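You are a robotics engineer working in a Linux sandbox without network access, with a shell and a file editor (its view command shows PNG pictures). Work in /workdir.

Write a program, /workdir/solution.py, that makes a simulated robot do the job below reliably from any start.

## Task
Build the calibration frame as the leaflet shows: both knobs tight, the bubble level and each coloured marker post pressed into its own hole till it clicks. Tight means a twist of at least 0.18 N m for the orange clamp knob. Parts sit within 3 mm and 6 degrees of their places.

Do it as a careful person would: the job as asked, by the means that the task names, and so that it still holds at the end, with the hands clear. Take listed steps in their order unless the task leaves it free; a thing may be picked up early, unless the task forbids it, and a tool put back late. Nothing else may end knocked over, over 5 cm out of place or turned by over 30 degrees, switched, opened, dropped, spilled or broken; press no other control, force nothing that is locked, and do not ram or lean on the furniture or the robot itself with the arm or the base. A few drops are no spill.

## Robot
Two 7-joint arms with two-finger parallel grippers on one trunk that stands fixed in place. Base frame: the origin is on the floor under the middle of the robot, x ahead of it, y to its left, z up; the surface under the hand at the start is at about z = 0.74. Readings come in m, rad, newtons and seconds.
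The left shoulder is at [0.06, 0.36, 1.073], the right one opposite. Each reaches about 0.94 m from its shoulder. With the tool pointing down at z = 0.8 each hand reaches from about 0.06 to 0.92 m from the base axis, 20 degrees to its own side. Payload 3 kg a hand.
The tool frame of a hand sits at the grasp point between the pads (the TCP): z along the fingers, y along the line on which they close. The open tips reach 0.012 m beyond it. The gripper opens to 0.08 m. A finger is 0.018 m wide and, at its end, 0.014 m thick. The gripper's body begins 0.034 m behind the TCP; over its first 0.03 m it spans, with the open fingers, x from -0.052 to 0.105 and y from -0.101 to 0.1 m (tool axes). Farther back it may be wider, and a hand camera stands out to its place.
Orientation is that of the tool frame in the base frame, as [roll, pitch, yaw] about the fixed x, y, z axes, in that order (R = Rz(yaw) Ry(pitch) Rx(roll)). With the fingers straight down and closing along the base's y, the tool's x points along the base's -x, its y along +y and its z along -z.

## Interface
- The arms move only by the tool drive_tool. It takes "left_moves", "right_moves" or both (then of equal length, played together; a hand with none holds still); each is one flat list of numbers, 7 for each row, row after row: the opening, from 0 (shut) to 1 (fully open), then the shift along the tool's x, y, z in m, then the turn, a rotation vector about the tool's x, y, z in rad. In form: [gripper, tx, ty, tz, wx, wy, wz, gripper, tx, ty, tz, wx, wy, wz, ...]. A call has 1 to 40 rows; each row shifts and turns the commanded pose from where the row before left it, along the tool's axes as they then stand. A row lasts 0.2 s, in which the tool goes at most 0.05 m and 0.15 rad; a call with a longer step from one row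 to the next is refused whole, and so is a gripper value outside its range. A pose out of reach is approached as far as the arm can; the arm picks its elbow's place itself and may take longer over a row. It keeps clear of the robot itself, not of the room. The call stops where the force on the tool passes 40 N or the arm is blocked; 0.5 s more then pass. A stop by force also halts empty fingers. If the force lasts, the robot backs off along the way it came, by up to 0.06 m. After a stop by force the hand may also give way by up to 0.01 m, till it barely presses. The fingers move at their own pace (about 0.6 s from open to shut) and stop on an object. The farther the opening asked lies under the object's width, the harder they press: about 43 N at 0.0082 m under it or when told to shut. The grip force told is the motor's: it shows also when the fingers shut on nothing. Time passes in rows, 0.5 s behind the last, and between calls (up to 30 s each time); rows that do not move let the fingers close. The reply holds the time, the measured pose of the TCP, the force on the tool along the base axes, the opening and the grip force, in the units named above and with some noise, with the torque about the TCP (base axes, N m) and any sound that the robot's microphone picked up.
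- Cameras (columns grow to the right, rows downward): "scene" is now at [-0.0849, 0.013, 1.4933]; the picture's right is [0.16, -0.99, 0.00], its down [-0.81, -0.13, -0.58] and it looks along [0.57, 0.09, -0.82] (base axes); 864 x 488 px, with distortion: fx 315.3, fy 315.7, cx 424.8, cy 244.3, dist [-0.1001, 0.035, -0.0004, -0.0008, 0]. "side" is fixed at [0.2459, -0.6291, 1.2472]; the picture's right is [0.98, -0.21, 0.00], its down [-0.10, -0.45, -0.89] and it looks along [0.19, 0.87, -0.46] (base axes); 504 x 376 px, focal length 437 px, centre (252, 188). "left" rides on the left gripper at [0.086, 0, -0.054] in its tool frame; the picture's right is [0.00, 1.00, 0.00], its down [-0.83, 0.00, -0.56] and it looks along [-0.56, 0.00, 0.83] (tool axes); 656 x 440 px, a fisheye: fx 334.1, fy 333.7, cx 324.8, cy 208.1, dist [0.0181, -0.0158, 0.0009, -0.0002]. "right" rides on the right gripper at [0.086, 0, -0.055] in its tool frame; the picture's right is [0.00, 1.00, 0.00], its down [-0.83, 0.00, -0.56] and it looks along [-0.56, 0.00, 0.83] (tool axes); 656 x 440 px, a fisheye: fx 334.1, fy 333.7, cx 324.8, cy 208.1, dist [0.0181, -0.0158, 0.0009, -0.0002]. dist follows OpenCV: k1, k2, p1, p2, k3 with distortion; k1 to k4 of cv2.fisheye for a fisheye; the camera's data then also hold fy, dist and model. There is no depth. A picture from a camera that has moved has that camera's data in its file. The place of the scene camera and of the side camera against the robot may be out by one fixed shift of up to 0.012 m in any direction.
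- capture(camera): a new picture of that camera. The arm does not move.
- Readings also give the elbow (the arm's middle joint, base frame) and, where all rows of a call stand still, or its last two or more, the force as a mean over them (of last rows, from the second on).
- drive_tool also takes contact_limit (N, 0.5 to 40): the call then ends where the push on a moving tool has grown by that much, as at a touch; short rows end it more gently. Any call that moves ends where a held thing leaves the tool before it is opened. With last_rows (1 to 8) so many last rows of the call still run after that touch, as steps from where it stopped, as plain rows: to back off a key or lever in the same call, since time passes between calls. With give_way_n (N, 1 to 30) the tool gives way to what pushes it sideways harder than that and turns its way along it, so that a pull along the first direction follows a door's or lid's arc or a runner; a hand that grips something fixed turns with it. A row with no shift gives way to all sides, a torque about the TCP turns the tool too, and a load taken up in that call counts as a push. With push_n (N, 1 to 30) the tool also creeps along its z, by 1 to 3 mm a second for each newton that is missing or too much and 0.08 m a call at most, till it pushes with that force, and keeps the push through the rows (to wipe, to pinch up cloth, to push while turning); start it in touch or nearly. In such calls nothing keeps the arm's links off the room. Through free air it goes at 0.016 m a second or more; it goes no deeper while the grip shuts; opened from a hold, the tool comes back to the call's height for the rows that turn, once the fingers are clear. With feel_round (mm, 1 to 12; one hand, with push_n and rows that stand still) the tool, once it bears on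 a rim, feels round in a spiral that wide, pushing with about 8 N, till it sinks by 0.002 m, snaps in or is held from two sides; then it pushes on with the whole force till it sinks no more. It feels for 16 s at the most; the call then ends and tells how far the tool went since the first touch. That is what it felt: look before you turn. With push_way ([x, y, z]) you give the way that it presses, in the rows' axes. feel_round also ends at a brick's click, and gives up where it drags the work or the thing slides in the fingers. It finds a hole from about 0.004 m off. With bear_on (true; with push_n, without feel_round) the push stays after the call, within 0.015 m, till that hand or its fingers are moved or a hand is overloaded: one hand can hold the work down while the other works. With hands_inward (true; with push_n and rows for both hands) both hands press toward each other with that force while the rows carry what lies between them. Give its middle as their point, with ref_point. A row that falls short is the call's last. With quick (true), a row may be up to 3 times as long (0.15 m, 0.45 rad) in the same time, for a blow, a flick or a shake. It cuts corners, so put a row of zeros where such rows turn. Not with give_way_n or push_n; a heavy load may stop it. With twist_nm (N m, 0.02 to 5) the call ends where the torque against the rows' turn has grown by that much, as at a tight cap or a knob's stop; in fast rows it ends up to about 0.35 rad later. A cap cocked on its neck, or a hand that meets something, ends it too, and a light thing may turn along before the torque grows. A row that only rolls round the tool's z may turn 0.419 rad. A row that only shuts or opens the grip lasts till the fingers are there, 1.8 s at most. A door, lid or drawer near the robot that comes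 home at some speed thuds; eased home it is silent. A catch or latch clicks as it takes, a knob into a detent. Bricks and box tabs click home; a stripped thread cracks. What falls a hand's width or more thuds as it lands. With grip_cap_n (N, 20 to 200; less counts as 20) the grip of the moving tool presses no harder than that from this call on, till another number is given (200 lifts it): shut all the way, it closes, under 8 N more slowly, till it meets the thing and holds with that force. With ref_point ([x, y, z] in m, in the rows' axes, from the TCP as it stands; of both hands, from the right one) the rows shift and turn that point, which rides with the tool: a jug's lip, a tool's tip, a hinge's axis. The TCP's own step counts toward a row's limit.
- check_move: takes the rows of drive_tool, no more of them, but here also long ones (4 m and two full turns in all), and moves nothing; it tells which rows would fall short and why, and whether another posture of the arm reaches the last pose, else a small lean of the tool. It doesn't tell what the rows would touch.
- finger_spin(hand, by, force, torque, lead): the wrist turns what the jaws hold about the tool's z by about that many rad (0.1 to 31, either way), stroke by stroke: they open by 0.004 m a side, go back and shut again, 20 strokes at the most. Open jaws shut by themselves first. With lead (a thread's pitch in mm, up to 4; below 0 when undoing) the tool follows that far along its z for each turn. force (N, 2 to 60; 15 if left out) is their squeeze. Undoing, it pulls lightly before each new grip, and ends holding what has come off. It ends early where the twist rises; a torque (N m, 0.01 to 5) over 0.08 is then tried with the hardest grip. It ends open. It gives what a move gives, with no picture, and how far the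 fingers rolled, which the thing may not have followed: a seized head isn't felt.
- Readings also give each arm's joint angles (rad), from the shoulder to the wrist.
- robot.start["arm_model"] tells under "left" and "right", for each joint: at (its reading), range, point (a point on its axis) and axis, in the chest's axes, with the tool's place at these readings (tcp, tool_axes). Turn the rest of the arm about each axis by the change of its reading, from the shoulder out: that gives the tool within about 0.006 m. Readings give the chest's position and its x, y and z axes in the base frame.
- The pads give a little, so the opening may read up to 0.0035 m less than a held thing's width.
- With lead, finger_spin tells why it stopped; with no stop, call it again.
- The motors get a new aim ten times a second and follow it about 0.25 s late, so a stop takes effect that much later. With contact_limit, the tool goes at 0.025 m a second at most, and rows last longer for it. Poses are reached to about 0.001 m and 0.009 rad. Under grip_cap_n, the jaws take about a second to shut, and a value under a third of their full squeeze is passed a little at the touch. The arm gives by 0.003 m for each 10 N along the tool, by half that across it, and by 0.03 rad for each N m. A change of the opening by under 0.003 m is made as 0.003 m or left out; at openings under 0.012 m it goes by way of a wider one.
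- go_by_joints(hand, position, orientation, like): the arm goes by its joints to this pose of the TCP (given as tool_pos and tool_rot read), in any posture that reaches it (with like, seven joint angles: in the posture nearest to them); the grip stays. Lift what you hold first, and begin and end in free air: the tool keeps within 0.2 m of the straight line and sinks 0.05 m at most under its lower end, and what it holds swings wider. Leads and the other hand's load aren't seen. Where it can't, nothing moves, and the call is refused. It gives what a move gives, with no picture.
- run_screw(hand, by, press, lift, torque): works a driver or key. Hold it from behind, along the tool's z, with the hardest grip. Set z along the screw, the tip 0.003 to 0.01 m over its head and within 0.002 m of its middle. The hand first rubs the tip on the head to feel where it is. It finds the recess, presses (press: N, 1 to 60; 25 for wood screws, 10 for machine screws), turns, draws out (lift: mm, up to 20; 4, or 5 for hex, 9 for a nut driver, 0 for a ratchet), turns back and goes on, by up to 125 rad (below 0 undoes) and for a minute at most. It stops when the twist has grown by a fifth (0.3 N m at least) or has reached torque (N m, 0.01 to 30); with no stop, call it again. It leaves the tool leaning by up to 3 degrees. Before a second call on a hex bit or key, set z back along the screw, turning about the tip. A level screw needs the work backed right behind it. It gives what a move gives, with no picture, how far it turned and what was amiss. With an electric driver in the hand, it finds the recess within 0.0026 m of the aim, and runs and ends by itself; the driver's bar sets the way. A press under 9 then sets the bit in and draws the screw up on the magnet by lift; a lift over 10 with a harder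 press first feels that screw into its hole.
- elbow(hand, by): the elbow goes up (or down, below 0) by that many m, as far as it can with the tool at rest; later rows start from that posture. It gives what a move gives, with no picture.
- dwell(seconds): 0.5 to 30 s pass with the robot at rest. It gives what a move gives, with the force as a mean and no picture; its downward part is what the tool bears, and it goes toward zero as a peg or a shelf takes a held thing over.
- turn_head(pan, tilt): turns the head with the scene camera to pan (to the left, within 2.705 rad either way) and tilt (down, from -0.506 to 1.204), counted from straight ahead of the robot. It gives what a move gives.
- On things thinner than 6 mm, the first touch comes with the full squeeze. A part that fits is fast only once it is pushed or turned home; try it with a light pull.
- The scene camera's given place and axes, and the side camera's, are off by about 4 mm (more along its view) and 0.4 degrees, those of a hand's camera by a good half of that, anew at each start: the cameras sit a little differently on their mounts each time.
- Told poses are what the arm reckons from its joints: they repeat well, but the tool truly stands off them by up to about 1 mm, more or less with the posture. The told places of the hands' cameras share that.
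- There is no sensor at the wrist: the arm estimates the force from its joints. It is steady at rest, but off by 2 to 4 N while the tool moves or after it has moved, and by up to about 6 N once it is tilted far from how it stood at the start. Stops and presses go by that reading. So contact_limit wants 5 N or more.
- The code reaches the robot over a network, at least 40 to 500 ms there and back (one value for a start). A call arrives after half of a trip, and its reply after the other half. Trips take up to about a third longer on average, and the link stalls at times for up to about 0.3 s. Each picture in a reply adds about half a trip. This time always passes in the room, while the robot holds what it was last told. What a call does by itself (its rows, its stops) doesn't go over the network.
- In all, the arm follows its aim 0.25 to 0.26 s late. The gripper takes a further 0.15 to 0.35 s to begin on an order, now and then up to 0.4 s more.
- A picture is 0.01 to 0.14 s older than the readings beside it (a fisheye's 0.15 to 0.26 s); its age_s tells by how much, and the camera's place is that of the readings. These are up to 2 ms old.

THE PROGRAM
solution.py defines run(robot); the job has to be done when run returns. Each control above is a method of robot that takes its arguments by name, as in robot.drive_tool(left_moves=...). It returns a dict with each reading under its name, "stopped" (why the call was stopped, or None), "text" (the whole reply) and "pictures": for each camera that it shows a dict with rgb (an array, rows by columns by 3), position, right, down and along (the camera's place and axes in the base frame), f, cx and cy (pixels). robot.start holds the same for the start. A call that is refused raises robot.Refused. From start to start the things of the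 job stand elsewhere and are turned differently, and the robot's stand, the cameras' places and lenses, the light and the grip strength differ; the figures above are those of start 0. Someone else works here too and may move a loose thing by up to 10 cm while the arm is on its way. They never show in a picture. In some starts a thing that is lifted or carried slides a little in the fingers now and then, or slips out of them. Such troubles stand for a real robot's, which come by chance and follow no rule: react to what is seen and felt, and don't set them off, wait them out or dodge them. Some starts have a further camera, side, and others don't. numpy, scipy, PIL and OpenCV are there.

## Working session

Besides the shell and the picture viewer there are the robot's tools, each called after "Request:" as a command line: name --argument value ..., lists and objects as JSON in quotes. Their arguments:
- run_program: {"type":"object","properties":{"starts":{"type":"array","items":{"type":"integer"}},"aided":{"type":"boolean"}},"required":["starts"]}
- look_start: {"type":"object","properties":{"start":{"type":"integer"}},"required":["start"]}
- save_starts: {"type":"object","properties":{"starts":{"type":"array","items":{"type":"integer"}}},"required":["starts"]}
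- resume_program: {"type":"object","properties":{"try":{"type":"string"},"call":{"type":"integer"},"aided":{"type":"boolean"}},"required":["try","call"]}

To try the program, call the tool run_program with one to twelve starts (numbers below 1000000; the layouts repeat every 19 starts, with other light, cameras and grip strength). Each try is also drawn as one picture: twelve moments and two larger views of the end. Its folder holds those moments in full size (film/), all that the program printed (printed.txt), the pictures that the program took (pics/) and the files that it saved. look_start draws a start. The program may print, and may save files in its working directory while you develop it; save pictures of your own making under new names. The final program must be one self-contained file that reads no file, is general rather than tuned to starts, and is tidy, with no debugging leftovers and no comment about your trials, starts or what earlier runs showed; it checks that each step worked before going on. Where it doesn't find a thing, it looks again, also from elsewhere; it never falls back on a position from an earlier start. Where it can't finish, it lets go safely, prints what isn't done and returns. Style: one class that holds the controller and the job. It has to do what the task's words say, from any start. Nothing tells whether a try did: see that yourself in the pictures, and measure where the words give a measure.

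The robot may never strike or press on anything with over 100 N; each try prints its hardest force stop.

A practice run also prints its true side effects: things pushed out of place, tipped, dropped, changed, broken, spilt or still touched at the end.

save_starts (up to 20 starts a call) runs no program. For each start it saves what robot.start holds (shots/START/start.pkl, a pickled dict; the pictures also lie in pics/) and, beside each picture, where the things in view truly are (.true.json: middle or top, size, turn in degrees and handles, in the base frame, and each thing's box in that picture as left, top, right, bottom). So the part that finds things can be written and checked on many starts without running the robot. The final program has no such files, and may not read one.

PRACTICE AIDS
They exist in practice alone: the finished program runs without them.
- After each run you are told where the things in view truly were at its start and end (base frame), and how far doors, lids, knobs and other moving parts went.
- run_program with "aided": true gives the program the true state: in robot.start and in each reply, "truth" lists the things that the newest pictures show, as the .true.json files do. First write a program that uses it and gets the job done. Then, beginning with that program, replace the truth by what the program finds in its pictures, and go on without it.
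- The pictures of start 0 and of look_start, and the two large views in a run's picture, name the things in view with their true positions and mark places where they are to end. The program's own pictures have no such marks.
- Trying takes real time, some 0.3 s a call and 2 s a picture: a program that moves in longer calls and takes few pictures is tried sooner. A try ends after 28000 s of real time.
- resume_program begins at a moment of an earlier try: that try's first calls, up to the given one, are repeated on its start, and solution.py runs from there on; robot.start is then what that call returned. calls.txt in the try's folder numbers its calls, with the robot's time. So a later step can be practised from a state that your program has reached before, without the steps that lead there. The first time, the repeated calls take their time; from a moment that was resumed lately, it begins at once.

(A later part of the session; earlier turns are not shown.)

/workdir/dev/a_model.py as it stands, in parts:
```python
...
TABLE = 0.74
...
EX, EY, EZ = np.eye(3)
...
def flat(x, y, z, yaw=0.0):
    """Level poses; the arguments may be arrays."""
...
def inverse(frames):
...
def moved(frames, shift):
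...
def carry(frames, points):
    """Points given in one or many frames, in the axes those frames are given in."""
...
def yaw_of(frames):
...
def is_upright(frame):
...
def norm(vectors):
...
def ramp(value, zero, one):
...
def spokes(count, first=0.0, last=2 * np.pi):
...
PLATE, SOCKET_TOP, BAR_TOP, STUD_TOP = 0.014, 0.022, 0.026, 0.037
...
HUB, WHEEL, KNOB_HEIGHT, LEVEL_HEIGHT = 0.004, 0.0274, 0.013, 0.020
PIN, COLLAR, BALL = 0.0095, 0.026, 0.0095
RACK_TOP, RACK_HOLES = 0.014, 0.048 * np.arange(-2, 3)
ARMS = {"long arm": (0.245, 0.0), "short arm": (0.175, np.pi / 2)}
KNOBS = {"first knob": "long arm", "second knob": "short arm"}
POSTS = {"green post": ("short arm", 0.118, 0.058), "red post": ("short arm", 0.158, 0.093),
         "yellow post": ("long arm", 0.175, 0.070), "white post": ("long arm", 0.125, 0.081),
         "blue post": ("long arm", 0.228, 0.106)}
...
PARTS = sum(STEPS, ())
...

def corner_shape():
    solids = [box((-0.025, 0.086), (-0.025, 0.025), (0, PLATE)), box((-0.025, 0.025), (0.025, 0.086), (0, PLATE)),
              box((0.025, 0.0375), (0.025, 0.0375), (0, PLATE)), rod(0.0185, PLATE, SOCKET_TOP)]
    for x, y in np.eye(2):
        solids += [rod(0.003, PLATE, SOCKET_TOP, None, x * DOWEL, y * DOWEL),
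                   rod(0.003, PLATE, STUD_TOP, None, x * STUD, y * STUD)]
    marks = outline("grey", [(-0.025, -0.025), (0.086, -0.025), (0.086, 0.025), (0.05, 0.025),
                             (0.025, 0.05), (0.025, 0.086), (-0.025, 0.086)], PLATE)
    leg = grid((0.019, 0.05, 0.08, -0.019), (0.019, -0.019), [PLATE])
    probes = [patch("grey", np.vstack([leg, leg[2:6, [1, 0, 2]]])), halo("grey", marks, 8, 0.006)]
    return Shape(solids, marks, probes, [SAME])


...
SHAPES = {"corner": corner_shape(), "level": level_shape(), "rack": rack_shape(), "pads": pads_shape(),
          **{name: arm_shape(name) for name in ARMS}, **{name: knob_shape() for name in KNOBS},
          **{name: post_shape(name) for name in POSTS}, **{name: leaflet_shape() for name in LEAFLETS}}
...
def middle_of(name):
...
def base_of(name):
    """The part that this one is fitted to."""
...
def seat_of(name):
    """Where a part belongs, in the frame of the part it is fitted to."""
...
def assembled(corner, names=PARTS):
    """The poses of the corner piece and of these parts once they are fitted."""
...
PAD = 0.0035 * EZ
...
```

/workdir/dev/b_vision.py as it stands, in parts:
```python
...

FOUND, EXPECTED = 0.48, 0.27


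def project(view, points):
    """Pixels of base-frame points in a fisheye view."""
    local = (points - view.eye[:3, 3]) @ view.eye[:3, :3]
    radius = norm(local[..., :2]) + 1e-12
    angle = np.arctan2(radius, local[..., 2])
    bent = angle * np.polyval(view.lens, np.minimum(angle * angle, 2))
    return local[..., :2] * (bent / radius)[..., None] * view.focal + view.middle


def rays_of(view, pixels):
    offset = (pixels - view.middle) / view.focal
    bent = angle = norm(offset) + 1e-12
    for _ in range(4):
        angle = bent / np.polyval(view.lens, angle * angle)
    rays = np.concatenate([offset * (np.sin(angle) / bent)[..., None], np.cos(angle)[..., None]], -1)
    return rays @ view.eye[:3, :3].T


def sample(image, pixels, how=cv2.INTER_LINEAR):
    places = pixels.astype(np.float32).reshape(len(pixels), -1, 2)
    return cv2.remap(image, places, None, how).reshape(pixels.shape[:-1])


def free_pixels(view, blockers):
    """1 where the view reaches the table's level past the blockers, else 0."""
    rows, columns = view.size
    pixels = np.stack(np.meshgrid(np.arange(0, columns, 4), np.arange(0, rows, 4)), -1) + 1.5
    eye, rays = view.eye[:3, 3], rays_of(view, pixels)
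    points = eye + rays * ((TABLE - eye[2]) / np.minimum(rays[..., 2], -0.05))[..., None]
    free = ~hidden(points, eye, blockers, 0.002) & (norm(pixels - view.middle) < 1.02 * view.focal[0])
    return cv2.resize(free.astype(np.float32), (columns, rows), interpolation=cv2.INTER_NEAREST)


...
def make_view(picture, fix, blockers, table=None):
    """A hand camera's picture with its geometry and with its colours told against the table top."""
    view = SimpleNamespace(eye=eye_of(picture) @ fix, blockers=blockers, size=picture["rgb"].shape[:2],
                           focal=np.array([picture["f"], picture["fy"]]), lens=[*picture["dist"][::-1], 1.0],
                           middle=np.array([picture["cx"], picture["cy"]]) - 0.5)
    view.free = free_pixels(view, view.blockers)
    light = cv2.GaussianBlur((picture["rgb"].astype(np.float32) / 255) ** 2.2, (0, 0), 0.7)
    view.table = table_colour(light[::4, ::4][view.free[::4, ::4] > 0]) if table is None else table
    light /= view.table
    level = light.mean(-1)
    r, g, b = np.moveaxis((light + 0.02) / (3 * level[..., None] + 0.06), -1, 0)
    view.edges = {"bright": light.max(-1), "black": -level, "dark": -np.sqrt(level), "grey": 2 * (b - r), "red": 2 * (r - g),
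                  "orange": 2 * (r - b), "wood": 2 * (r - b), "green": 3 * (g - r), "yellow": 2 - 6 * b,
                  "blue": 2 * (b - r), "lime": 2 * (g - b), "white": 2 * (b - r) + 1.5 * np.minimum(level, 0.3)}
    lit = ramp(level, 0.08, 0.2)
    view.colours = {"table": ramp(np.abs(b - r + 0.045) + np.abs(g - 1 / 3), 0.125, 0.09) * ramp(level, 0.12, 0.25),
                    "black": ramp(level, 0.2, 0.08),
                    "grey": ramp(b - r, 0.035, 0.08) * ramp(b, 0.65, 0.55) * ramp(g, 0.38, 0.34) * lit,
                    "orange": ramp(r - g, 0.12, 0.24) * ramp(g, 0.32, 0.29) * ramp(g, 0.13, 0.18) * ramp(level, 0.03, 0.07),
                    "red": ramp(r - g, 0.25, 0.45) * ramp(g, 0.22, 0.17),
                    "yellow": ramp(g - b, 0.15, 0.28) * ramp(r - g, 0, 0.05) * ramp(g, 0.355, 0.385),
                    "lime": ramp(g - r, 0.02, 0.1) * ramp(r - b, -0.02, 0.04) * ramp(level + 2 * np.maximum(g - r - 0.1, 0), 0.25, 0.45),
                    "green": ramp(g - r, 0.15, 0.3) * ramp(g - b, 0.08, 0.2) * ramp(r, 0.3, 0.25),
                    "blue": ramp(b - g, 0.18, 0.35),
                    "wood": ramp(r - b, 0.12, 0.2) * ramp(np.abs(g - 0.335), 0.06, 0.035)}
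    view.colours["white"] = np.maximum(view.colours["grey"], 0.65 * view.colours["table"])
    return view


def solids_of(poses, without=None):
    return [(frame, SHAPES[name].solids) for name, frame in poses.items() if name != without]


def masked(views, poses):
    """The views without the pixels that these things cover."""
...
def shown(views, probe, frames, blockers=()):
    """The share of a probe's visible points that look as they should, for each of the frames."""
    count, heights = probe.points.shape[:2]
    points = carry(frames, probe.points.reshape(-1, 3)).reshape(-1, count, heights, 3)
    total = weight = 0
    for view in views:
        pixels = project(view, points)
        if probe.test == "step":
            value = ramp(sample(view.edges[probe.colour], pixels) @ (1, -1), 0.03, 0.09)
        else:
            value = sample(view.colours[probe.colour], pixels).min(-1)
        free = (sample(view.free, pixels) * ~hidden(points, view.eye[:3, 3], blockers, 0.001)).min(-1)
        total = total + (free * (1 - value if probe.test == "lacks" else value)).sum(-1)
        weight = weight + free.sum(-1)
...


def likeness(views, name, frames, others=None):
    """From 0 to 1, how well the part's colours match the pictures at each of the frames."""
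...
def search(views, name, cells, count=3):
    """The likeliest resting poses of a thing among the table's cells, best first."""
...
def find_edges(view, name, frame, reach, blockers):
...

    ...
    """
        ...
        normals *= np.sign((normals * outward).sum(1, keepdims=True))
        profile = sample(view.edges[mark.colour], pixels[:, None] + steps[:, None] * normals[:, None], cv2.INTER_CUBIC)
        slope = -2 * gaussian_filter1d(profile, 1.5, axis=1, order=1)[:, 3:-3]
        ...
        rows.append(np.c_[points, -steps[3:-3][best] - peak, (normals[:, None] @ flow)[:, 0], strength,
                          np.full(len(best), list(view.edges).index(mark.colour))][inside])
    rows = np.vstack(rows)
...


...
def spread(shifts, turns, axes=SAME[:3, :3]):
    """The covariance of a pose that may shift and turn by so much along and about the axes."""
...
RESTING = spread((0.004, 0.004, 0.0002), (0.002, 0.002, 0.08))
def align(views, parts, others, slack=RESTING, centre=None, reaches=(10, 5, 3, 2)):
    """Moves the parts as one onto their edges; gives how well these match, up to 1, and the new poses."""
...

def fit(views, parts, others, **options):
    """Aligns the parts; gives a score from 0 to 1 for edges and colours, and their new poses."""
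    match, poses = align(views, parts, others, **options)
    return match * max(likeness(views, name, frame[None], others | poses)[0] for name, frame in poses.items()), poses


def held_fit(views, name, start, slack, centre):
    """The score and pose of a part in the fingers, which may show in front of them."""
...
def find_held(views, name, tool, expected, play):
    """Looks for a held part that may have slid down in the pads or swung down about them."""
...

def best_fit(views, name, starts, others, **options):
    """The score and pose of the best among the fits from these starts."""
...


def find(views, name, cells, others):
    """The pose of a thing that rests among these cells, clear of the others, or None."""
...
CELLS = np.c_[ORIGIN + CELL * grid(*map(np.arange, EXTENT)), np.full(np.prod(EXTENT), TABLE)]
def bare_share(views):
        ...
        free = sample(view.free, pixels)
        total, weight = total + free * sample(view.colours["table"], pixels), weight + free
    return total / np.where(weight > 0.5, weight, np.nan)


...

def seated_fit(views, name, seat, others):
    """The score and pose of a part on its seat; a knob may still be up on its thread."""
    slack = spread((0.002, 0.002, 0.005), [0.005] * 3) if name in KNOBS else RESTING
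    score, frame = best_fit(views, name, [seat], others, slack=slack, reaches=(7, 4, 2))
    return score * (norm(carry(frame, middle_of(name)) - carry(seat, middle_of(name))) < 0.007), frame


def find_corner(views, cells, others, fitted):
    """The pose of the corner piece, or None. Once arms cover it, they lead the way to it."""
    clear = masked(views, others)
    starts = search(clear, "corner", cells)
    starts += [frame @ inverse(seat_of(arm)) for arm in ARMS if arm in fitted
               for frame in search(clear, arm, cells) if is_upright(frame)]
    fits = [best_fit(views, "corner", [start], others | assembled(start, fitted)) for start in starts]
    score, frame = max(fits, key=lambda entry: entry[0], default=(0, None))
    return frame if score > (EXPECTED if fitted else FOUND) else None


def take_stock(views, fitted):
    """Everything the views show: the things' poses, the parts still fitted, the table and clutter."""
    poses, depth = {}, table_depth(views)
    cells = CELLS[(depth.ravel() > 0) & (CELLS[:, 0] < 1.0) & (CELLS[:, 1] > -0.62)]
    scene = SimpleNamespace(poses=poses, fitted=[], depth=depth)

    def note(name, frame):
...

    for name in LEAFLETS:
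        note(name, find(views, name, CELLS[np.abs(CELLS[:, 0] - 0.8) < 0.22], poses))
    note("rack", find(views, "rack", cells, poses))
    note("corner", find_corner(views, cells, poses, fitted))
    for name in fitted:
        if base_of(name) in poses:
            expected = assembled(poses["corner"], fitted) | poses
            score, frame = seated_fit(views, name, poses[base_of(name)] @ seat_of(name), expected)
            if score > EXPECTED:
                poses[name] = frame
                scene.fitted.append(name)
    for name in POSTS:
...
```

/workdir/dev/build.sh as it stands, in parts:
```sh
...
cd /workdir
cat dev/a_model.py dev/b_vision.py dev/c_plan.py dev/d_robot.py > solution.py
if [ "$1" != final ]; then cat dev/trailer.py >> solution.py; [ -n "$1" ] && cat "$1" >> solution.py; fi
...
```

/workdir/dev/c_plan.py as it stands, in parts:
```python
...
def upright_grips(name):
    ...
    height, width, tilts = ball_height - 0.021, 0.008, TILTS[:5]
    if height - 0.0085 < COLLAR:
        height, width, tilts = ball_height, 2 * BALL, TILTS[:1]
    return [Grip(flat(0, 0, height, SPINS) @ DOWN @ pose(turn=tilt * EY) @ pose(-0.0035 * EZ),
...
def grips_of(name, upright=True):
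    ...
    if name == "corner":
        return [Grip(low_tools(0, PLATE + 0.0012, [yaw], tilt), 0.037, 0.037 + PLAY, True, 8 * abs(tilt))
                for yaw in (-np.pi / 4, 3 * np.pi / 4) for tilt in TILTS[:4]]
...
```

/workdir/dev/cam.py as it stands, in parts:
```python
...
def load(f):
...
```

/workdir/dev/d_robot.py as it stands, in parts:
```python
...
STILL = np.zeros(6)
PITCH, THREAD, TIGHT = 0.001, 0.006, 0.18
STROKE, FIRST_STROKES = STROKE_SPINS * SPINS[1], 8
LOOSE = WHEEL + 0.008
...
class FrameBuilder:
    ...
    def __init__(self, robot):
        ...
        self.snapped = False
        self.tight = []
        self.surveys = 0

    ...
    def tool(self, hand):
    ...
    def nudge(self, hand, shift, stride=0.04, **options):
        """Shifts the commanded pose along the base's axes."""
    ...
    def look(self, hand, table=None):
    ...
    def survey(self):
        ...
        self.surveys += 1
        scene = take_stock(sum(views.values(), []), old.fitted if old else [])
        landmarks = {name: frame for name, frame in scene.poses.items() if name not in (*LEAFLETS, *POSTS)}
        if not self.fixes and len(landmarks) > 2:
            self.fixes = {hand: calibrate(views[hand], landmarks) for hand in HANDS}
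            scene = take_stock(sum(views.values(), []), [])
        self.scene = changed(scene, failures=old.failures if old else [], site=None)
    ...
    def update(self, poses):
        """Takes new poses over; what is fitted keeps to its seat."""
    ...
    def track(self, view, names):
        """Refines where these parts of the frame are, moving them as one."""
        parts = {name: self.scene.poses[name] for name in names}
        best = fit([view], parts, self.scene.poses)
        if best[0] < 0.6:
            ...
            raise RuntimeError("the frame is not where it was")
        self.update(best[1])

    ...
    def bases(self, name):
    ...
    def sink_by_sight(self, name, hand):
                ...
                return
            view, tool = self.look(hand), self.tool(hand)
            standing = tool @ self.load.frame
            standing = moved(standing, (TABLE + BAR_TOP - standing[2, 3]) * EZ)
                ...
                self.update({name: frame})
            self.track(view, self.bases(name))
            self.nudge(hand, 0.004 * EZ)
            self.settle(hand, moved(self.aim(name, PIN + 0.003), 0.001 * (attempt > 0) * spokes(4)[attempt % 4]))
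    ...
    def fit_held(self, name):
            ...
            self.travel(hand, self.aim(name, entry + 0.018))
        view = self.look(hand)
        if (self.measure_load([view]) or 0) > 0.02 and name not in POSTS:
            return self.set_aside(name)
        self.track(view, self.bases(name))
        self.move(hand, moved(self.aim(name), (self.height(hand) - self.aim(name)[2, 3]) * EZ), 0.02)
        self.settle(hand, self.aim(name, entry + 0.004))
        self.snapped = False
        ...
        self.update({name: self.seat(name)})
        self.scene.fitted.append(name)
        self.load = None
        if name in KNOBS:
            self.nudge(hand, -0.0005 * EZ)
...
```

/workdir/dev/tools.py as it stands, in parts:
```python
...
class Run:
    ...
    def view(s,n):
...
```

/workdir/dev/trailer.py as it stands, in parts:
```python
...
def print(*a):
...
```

```bash
cd /workdir; python - <<'E'
p='dev/b_vision.py'; s=open(p).read()
old=s[s.index('def sample(image'):s.index('def free_pixels(')]
new='''def sample(image, pixels, how=cv2.INTER_LINEAR):
    places = pixels.astype(np.float32).reshape(len(pixels), -1, 2)
    return cv2.remap(image, places, None, how).reshape(pixels.shape[:-1] + image.shape[2:])


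def tones(view, pixels, how=cv2.INTER_LINEAR):
    """The shares of red, green and blue and the brightness at the pixels, told against the table top."""
    light = np.maximum(np.moveaxis(sample(view.light, pixels, how), -1, 0), 0)
    level = (light[0] + light[1] + light[2]) / 3
    return *((light + 0.02) / (3 * level + 0.06)), level


'''
s=s.replace(old,new)
old=s[s.index('    light /= view.table'):s.index('def solids_of(')]
s=s.replace(old,'''    view.light = light / view.table
    return view


''')
s=s.replace('''FOUND, EXPECTED = 0.48, 0.27
''','''FOUND, EXPECTED = 0.48, 0.27

# What falls off across the edge of a thing of this colour.
EDGES = {
    "bright": lambda r, g, b, level: np.maximum.reduce([r, g, b]) * (3 * level + 0.06),
    "black": lambda r, g, b, level: -level,
    "dark": lambda r, g, b, level: -np.sqrt(level),
    "grey": lambda r, g, b, level: 2 * (b - r),
    "white": lambda r, g, b, level: 2 * (b - r) + 1.5 * np.minimum(level, 0.3),
    "red": lambda r, g, b, level: 2 * (r - g),
    "orange": lambda r, g, b, level: 2 * (r - b),
    "wood": lambda r, g, b, level: 2 * (r - b),
    "yellow": lambda r, g, b, level: -6 * b,
    "lime": lambda r, g, b, level: 2 * (g - b),
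    "green": lambda r, g, b, level: 3 * (g - r),
    "blue": lambda r, g, b, level: 2 * (b - r)}

# From 0 to 1, how much a tone looks like this colour.
COLOURS = {
    "table": lambda r, g, b, level: ramp(abs(b - r + 0.045) + abs(g - 1 / 3), 0.125, 0.09) * ramp(level, 0.12, 0.25),
    "black": lambda r, g, b, level: ramp(level, 0.2, 0.08),
    "grey": lambda r, g, b, level: (ramp(b - r, 0.035, 0.08) * ramp(b, 0.65, 0.55) * ramp(g, 0.38, 0.34)
                                    * ramp(level, 0.08, 0.2)),
    "white": lambda *tone: np.maximum(COLOURS["grey"](*tone), 0.65 * COLOURS["table"](*tone)),
    "red": lambda r, g, b, level: ramp(r - g, 0.25, 0.45) * ramp(g, 0.22, 0.17),
    "orange": lambda r, g, b, level: (ramp(r - g, 0.12, 0.24) * ramp(g, 0.32, 0.29) * ramp(g, 0.13, 0.18)
                                      * ramp(level, 0.03, 0.07)),
    "wood": lambda r, g, b, level: ramp(r - b, 0.12, 0.2) * ramp(abs(g - 0.335), 0.06, 0.035),
    "yellow": lambda r, g, b, level: ramp(g - b, 0.15, 0.28) * ramp(r - g, 0, 0.05) * ramp(g, 0.355, 0.385),
    "lime": lambda r, g, b, level: (ramp(g - r, 0.02, 0.1) * ramp(r - b, -0.02, 0.04)
                                    * ramp(level + 2 * np.maximum(g - r - 0.1, 0), 0.25, 0.45)),
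    "green": lambda r, g, b, level: ramp(g - r, 0.15, 0.3) * ramp(g - b, 0.08, 0.2) * ramp(r, 0.3, 0.25),
    "blue": lambda r, g, b, level: ramp(b - g, 0.18, 0.35)}
''')
s=s.replace('ramp(sample(view.edges[probe.colour], pixels) @ (1, -1), 0.03, 0.09)','ramp(EDGES[probe.colour](*tones(view, pixels)) @ (1, -1), 0.03, 0.09)')
s=s.replace('sample(view.colours[probe.colour], pixels).min(-1)','COLOURS[probe.colour](*tones(view, pixels)).min(-1)')
s=s.replace('profile = sample(view.edges[mark.colour], pixels[:, None] + steps[:, None] * normals[:, None], cv2.INTER_CUBIC)','across = pixels[:, None] + steps[:, None] * normals[:, None]\n        profile = EDGES[mark.colour](*tones(view, across, cv2.INTER_CUBIC))')
s=s.replace('list(view.edges).index','list(EDGES).index')
s=s.replace('free * sample(view.colours["table"], pixels)','free * COLOURS["table"](*tones(view, pixels))')
s=s.replace('''def fit(views, parts, others, **options):
    """Aligns the parts; gives a score from 0 to 1 for edges and colours, and their new poses."""
    match, poses = align(views, parts, others, **options)
    return match * max(likeness(views, name, frame[None], others | poses)[0] for name, frame in poses.items()), poses
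''','''def fit(views, parts, others, trust=0.0, **options):
    """Aligns the parts; gives a score up to 1 and their new poses. Edges alone can score as much as the trust."""
    match, poses = align(views, parts, others, **options)
    colours = max(likeness(views, name, frame[None], others | poses)[0] for name, frame in poses.items())
    return match * (trust + (1 - trust) * colours), poses
''')
s=s.replace('''def best_fit(''','''def find_standing(view, name, frame):
    """The score and pose of a held post whose pin stands on a bar, which settles how far away it is."""
    slack = spread((0.001, 0.0008, 0.0002), (0.008, 0.1 if by_ball(name) else 0.02, 0.001),
                   flat(0, 0, 0, yaw_of(view.tool))[:3, :3])
    for _ in range(2):
        start = moved(frame, (TABLE + BAR_TOP - frame[2, 3]) * EZ)
        score, frame = held_fit([view], name, start, slack, carry(view.tool, PAD))
    return score, frame


def best_fit(''',1)
old=s[s.index('def seated_fit('):s.index('def take_stock(')]
new='''def seated_fit(views, name, seat, others):
    """The score and pose of a part on its seat; a knob may still be up on its thread."""
    slack, start = RESTING, seat
    if name in KNOBS:
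        slack, start = spread((0.0007, 0.0007, 0.005), [0.005] * 3), moved(seat, THREAD / 2 * EZ)
    score, frame = best_fit(views, name, [start], others, slack=slack, reaches=(7, 4, 2))
    return score * (norm(carry(frame, middle_of(name)) - carry(start, middle_of(name))) < 0.007), frame


def find_corner(views, cells, others, placed):
    """The pose of the corner piece, or None. Once arms cover it, they lead the way to it."""
    clear, arms, fits = masked(views, others), [arm for arm in ARMS if arm in placed], [(FOUND, None)]
    starts = search(clear, "corner", cells)
    starts += [frame @ inverse(seat_of(arm)) for arm in arms for frame in search(clear, arm, cells) if is_upright(frame)]
    for start in starts:
        score, frame = best_fit(views, "corner", [start], others | assembled(start, placed))
        whole = others | assembled(frame, placed)
        if score > EXPECTED / 2:
            fits.append((score + sum(seated_fit(views, arm, whole[arm], whole)[0] for arm in arms), frame))
    return max(fits, key=lambda entry: entry[0])[1]


'''
s=s.replace(old,new)
s=s.replace('''def take_stock(views, fitted):
    """Everything the views show: the things' poses, the parts still fitted, the table and clutter."""''','''def take_stock(views, placed):
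    """Everything the views show: the things' poses, which placed parts are on their seats, the table and clutter."""''')
s=s.replace('''        note(name, find(views, name, CELLS[np.abs(CELLS[:, 0] - 0.8) < 0.22], poses))
    note("rack", find(views, "rack", cells, poses))
    note("corner", find_corner(views, cells, poses, fitted))
    for name in fitted:
        if base_of(name) in poses:
            expected = assembled(poses["corner"], fitted) | poses
''','''        note(name, find(views, name, CELLS[np.abs(CELLS[:, 0] - 0.8) < 0.22], poses))
        if name in poses:
            x, y, _ = carry(inverse(poses[name] @ inverse(SHAPES[name].rests[0])), cells).T
            cells = cells[(x < 0) | (np.abs(y) > 0.22)]
    note("rack", find(views, "rack", cells, poses))
    note("corner", find_corner(views, cells, poses, placed))
    for name in PARTS:
        if name in placed and base_of(name) in ("corner", *scene.fitted) and "corner" in poses:
            expected = assembled(poses["corner"], placed) | poses
''')
open(p,'w').write(s)

p='dev/a_model.py'; s=open(p).read()
s=s.replace('PIN, COLLAR, BALL =','PITCH, THREAD, TIGHT = 0.001, 0.006, 0.18\nPIN, COLLAR, BALL =')
s=s.replace('''def corner_shape():''','''def by_ball(post):
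    """Whether a post's stem is too short for the pads."""
    return POSTS[post][2] < 0.066


def corner_shape():''')
open(p,'w').write(s)
p='dev/c_plan.py'; s=open(p).read()
s=s.replace('    if height - 0.0085 < COLLAR:\n','    if by_ball(name):\n').replace('PLATE + 0.0012','PLATE + 0.0018')
open(p,'w').write(s)

p='dev/d_robot.py'; s=open(p).read()
s=s.replace('PITCH, THREAD, TIGHT = 0.001, 0.006, 0.18\n','')
s=s.replace('self.tight = []\n','self.placed, self.tight = set(), []\n')
s=s.replace('old.fitted if old else [])\n        landmarks','self.placed)\n        landmarks').replace('scene = take_stock(sum(views.values(), []), [])','scene = take_stock(sum(views.values(), []), self.placed)')
s=s.replace('        self.scene.fitted.append(name)\n','        self.scene.fitted.append(name)\n        self.placed.add(name)\n')
old=s[s.index('        best = fit([view], parts, self.scene.poses)'):s.index('        self.update(best[1])')]
new='''        best = (0, None)
        for shift in (0 * EZ, *0.006 * spokes(6)):
            if best[0] < 0.6:
                start = {name: moved(frame, shift) for name, frame in parts.items()}
                best = max(best, fit([view], start, self.scene.poses, trust=0.3), key=lambda entry: entry[0])
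        if best[0] < 0.37:
            raise RuntimeError("the frame is not where it was")
'''
s=s.replace(old,new)
old=s[s.index('            view, tool = self.look(hand), self.tool(hand)\n'):s.index('            self.track(view, self.bases(name))\n            self.nudge(hand, 0.004')]
new='''            view = self.look(hand)
            score, frame = find_standing(view, name, view.tool @ self.load.frame)
            if score > 0.12:
                self.load.frame = inverse(view.tool) @ frame
                self.update({name: frame})
'''
s=s.replace(old,new)
open(p,'w').write(s)
E
cat > dev/t21.py <<'E'
exec(open('/workdir/dev/tools.py').read())
# in-air estimate of the pin against the standing one
plays=[(0.0008,0.0015,0.03),(0.0006,0.0006,0.008),(0.0008,0.0015,0.08)]
for d in sorted(glob.glob('/workdir/runs/026_start*/data.pkl')):
    r=Run(d.split('/')[-2]); seen=set(); last=None
    for e in r.events:
        n=e[0][0]; name=list(e[1])[0]
        if name not in POSTS or len(e[0])>1: continue
        if 'play' in e[4]: last=(n,name,e); cur=None
        elif 'centre' in e[4] and n not in seen:
            seen.add(n); v=r.view(n); n0,_,e0=last; v0=r.view(n0); nominal=inverse(v0.tool)@e0[1][name]
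            first=cur is None
            if first: cur=nominal
            sc,F=find_standing(v,name,v.tool@cur); cur=inverse(v.tool)@F
            tr=[x for x in v.truth if name.split()[0] in x['name'] and 'post' in x['name']]
            hole=carry(r.best(n)[base_of(name)][1]@seat_of(name),PIN*EZ); ax=flat(0,0,0,yaw_of(v.tool))[:3,:3]
            out='%s p%d %-6s %.2f tilt %.1f/%s pin-hole %s'%(d.split('/')[-2][4:],n,name[:6],sc,np.degrees(np.arccos(F[2,2])),tr and tr[0]['tilt'],((F[:3,3]-hole)@ax*1000).round(1)[:2])
            if first:
                out+=' | nominal %s'%((nominal-cur)[:3,3]*1000).round(1)
                for pl in plays: out+=' %s'%((inverse(v0.tool)@find_held([v0],name,v0.tool,v0.tool@nominal,pl)[1]-cur)[:3,3]*1000).round(1)
            if first or len(sys.argv)>1 and name==sys.argv[1]+' post': print(out)
E
python dev/t21.py green
```

```text
start0 p86 green  0.42 tilt 4.4/5 pin-hole [3.3 0.5] | nominal [-1.1  1.  -0.5] [-4.1  0.1  2.3] [-1.6  0.1 -0.1] [-4.9  0.1  2.4]
start0 p87 green  0.42 tilt 3.6/6 pin-hole [3.7 0.6]
start0 p88 green  0.37 tilt 0.8/6 pin-hole [ 3.3 -1.1]
start0 p89 green  0.39 tilt 0.7/7 pin-hole [ 3.4 -1.1]
start0 p90 green  0.37 tilt 1.0/8 pin-hole [ 3.7 -0.3]
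start0 p91 green  0.37 tilt 0.6/9 pin-hole [3.7 1. ]
start0 p122 blue p 0.44 tilt 0.3/1 pin-hole [-1.6 -0.5] | nominal [ 1.1 -1.  -0.3] [ 1.  -0.4 -1.1] [ 0.7 -0.4 -0.7] [ 1.  -0.4 -1.1]
start0 p126 white  0.14 tilt 1.6/0 pin-hole [-2.7  1.5] | nominal [ 2.4  1.  -1.4] [ 0.4 -0.1  0.5] [ 2.2 -0.2 -1.5] [ 0.1 -0.1  0.4]
start11 p63 green  0.60 tilt 7.6/5 pin-hole [ 5.1 -0. ] | nominal [-3.8 -0.9 -0.8] [-5.9 -0.1  2.9] [-5.  -0.1  2.9] [-6.1 -0.1  2.9]
start11 p67 red po 0.85 tilt 0.4/1 pin-hole [ 0.3 -1.4] | nominal [-0.3  1.  -0.3] [-0.4 -0.2  0.6] [-0.2 -0.2  0.3] [-0.4 -0.2  0.6]
start11 p79 white  0.26 tilt 1.0/1 pin-hole [-2.3 -0.2] | nominal [ 1.8  1.3 -0.6] [ 2.   0.5 -2.6] [ 1.2  0.6 -1.5] [ 2.1  0.5 -2.6]
start2 p38 green  0.80 tilt 0.6/5 pin-hole [ 2.3 -0.2] | nominal [-1.6 -0.7  0.5] [-5.3  0.2  2.8] [-3.8  0.2  2.6] [-2.9  0.2  1. ]
start2 p39 green  0.66 tilt 0.5/8 pin-hole [2.  1.3]
start2 p40 green  0.71 tilt 3.8/11 pin-hole [3.2 0.4]
start2 p41 green  0.73 tilt 6.1/13 pin-hole [2.1 1.1]
start2 p42 green  0.79 tilt 8.0/17 pin-hole [ 4. -1.]
start2 p43 green  0.82 tilt 9.3/20 pin-hole [ 5.3 -1.4]
start2 p67 green  0.94 tilt 3.2/7 pin-hole [3.7 0.1] | nominal [0.6 0.  0.1] [-4.4  0.4  2. ] [-2.2  0.4  2. ] [-8.1  0.4  3.9]
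start2 p68 green  0.94 tilt 3.5/9 pin-hole [ 1.9 -0.8]
start2 p69 green  0.92 tilt 4.0/10 pin-hole [ 3.  -0.2]
start2 p70 green  0.91 tilt 4.5/12 pin-hole [1.7 1.5]
start2 p71 green  0.86 tilt 5.5/14 pin-hole [ 1.5 -1.5]
start2 p72 green  0.76 tilt 6.3/17 pin-hole [ 3.9 -1.2]
start3 p40 green  0.78 tilt 6.1/4 pin-hole [ 5.6 -0.1] | nominal [-4.2  0.3 -0.4] [-5.1 -0.5  2.6] [-5.1 -0.5  2.8] [-5.2 -0.5  2.6]
start3 p41 green  0.81 tilt 8.4/7 pin-hole [3.8 0.7]
start3 p52 yellow 0.29 tilt 1.5/1 pin-hole [-1.2 -0.2] | nominal [-0.4 -0.1 -0.8] [ 0.8  0.2 -1.6] [-0.1  0.1 -1.1] [-6.   0.6  4.5]
start5 p49 green  0.91 tilt 8.2/6 pin-hole [6.4 0. ] | nominal [-2.3  0.3 -1.9] [-7.5  0.2  3.8] [-3.7  0.2  1.6] [-9.3  0.2  4.8]
start5 p50 green  0.94 tilt 9.6/7 pin-hole [ 4.1 -0.4]
start5 p51 green  0.94 tilt 11.9/9 pin-hole [ 5.7 -0.4]
start5 p52 green  0.94 tilt 13.6/11 pin-hole [3.8 1. ]
start5 p53 green  0.94 tilt 17.1/14 pin-hole [ 4.2 -0.8]
start5 p54 green  0.94 tilt 19.7/16 pin-hole [ 5.7 -0.8]
start5 p75 red po 0.69 tilt 1.6/1 pin-hole [-2.2  0.8] | nominal [ 0.7  1.4 -0.7] [ 2.1  0.4 -1.8] [ 0.9  0.4 -0.7] [ 2.3  0.4 -1.8]
start5 p98 red po 0.43 tilt 1.4/3 pin-hole [-1.6 -0.6] | nominal [-1.2  0.4 -1.5] [ 2.  -0.4 -1.4] [ 0.5 -0.4 -0.7] [ 2.1 -0.4 -1.3]
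start5 p129 blue p 0.37 tilt 1.0/1 pin-hole [-1.2  0.5] | nominal [ 0.5 -0.4 -0. ] [ 1.1  0.1 -1.3] [ 0.1  0.1 -0.2] [ 1.2  0.1 -1.2]
start5 p135 white  0.18 tilt 1.9/1 pin-hole [-2.3  0.7] | nominal [ 2.4 -0.  -0.6] [ 2.4 -0.2 -2.7] [ 1.7  0.  -1. ] [ 2.5 -0.2 -2.7]
start6 p40 green  0.94 tilt 1.1/6 pin-hole [3.7 0.6] | nominal [-1.  -0.2 -2.9] [-3.9 -0.1  1.3] [-2.4 -0.2  0.9] [-4.2 -0.1  1.2]
start6 p41 green  0.85 tilt 1.4/7 pin-hole [ 1.7 -0.1]
start6 p42 green  0.93 tilt 2.8/9 pin-hole [ 2.6 -0.1]
start6 p43 green  0.30 tilt 6.2/8 pin-hole [4.4 0.1]
start6 p44 green  0.40 tilt 8.6/13 pin-hole [ 2.3 -0.1]
start6 p45 green  0.60 tilt 3.0/13 pin-hole [ 1.2 -0.5]
start6 p65 red po 0.42 tilt 1.5/1 pin-hole [ 2.9 -0.4] | nominal [-1.2  1.2  0.1] [-2.3 -0.3  2. ] [-1.3 -0.3  0.3] [-3.2 -0.3  2.6]
start7 p47 green  0.62 tilt 6.8/6 pin-hole [ 4.5 -0.1] | nominal [-5.6 -0.4  0.3] [-5.   0.1  1.6] [-4.9  0.1  1.2] [-4.9  0.1  1.6]
start7 p51 red po 0.56 tilt 1.2/1 pin-hole [-0.9  0.3] | nominal [-0.9  1.2 -0.8] [ 0.9  0.5 -0.8] [-1.9  0.5  2.2] [ 1.4  0.5 -1.1]
start7 p60 blue p 0.62 tilt 1.2/1 pin-hole [-0.5  0.2] | nominal [ 0.1  0.1 -0.5] [ 0.9  0.2 -1.5] [-0.   0.2 -0.6] [ 0.9  0.2 -1.5]
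start7 p64 white  0.28 tilt 1.2/0 pin-hole [-1.5 -0.5] | nominal [ 2.2 -1.  -0.9] [ 1.8 -1.  -0.8] [ 2.  -1.  -0.9] [ 1.8 -1.  -0.8]
start9 p55 green  0.74 tilt 4.1/2 pin-hole [ 3.6 -0.8] | nominal [-3.1  0.8 -0.1] [-3.5  0.5  1.1] [-2.9  0.5  0.7] [-3.5  0.5  1.1]
start9 p59 red po 0.39 tilt 0.9/0 pin-hole [-1.1  0.5] | nominal [ 1.   0.5 -0.8] [ 0.7  0.5 -1.8] [ 0.3  0.5 -1.1] [ 0.8  0.5 -1.8]
start9 p72 blue p 0.40 tilt 0.6/1 pin-hole [-1.  -0.4] | nominal [-1.4 -1.2 -0.9] [ 0.5 -0.3 -0.6] [-0.5 -0.3 -0.2] [ 0.6 -0.3 -0.6]
start9 p95 blue p 0.48 tilt 0.2/1 pin-hole [ 2.1 -0.9] | nominal [-2.1 -1.3 -1.1] [-0.6 -0.5  0.5] [-0.9 -0.5 -0.1] [-0.9 -0.5  0.9]
```

```bash
cd /workdir; ls; ls dev; wc -l dev/*.py; cat dev/build.sh
```

```text
dev
pics
runs
shots
solution.py
start0
truth.txt
a_model.py
b_vision.py
base.py
build.sh
c.py
c_plan.py
cam.py
d_robot.py
g1.py
g2.py
g3.py
g4.py
geo.py
layouts.py
par1.pkl
par2.pkl
par3.pkl
t1.py
t10.py
t11.py
t12.py
t13.py
t14.py
t15.py
t16.py
t17.py
t18.py
t19.py
t2.py
t20.py
t21.py
t3.py
t4.py
t5.py
t6.py
t7.py
t8.py
t9.py
tools.py
trailer.py
v.py
z.py
   374 dev/a_model.py
   485 dev/b_vision.py
    88 dev/base.py
     7 dev/c.py
   302 dev/c_plan.py
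    40 dev/cam.py
   542 dev/d_robot.py
    14 dev/g1.py
    35 dev/g2.py
    13 dev/g3.py
    20 dev/g4.py
    73 dev/geo.py
    14 dev/layouts.py
    17 dev/t1.py
    17 dev/t10.py
    16 dev/t11.py
    14 dev/t12.py
    14 dev/t13.py
    13 dev/t14.py
    13 dev/t15.py
    17 dev/t16.py
    18 dev/t17.py
    28 dev/t18.py
    12 dev/t19.py
    13 dev/t2.py
    15 dev/t20.py
    21 dev/t21.py
    15 dev/t3.py
    15 dev/t4.py
    12 dev/t5.py
    16 dev/t6.py
    37 dev/t7.py
     8 dev/t8.py
     9 dev/t9.py
    65 dev/tools.py
    83 dev/trailer.py
     6 dev/v.py
    15 dev/z.py
  2516 total
#!/bin/bash
cd /workdir
cat dev/a_model.py dev/b_vision.py dev/c_plan.py dev/d_robot.py > solution.py
if [ "$1" != final ]; then cat dev/trailer.py >> solution.py; [ -n "$1" ] && cat "$1" >> solution.py; fi
python -c "import solution" && wc -l solution.py
```

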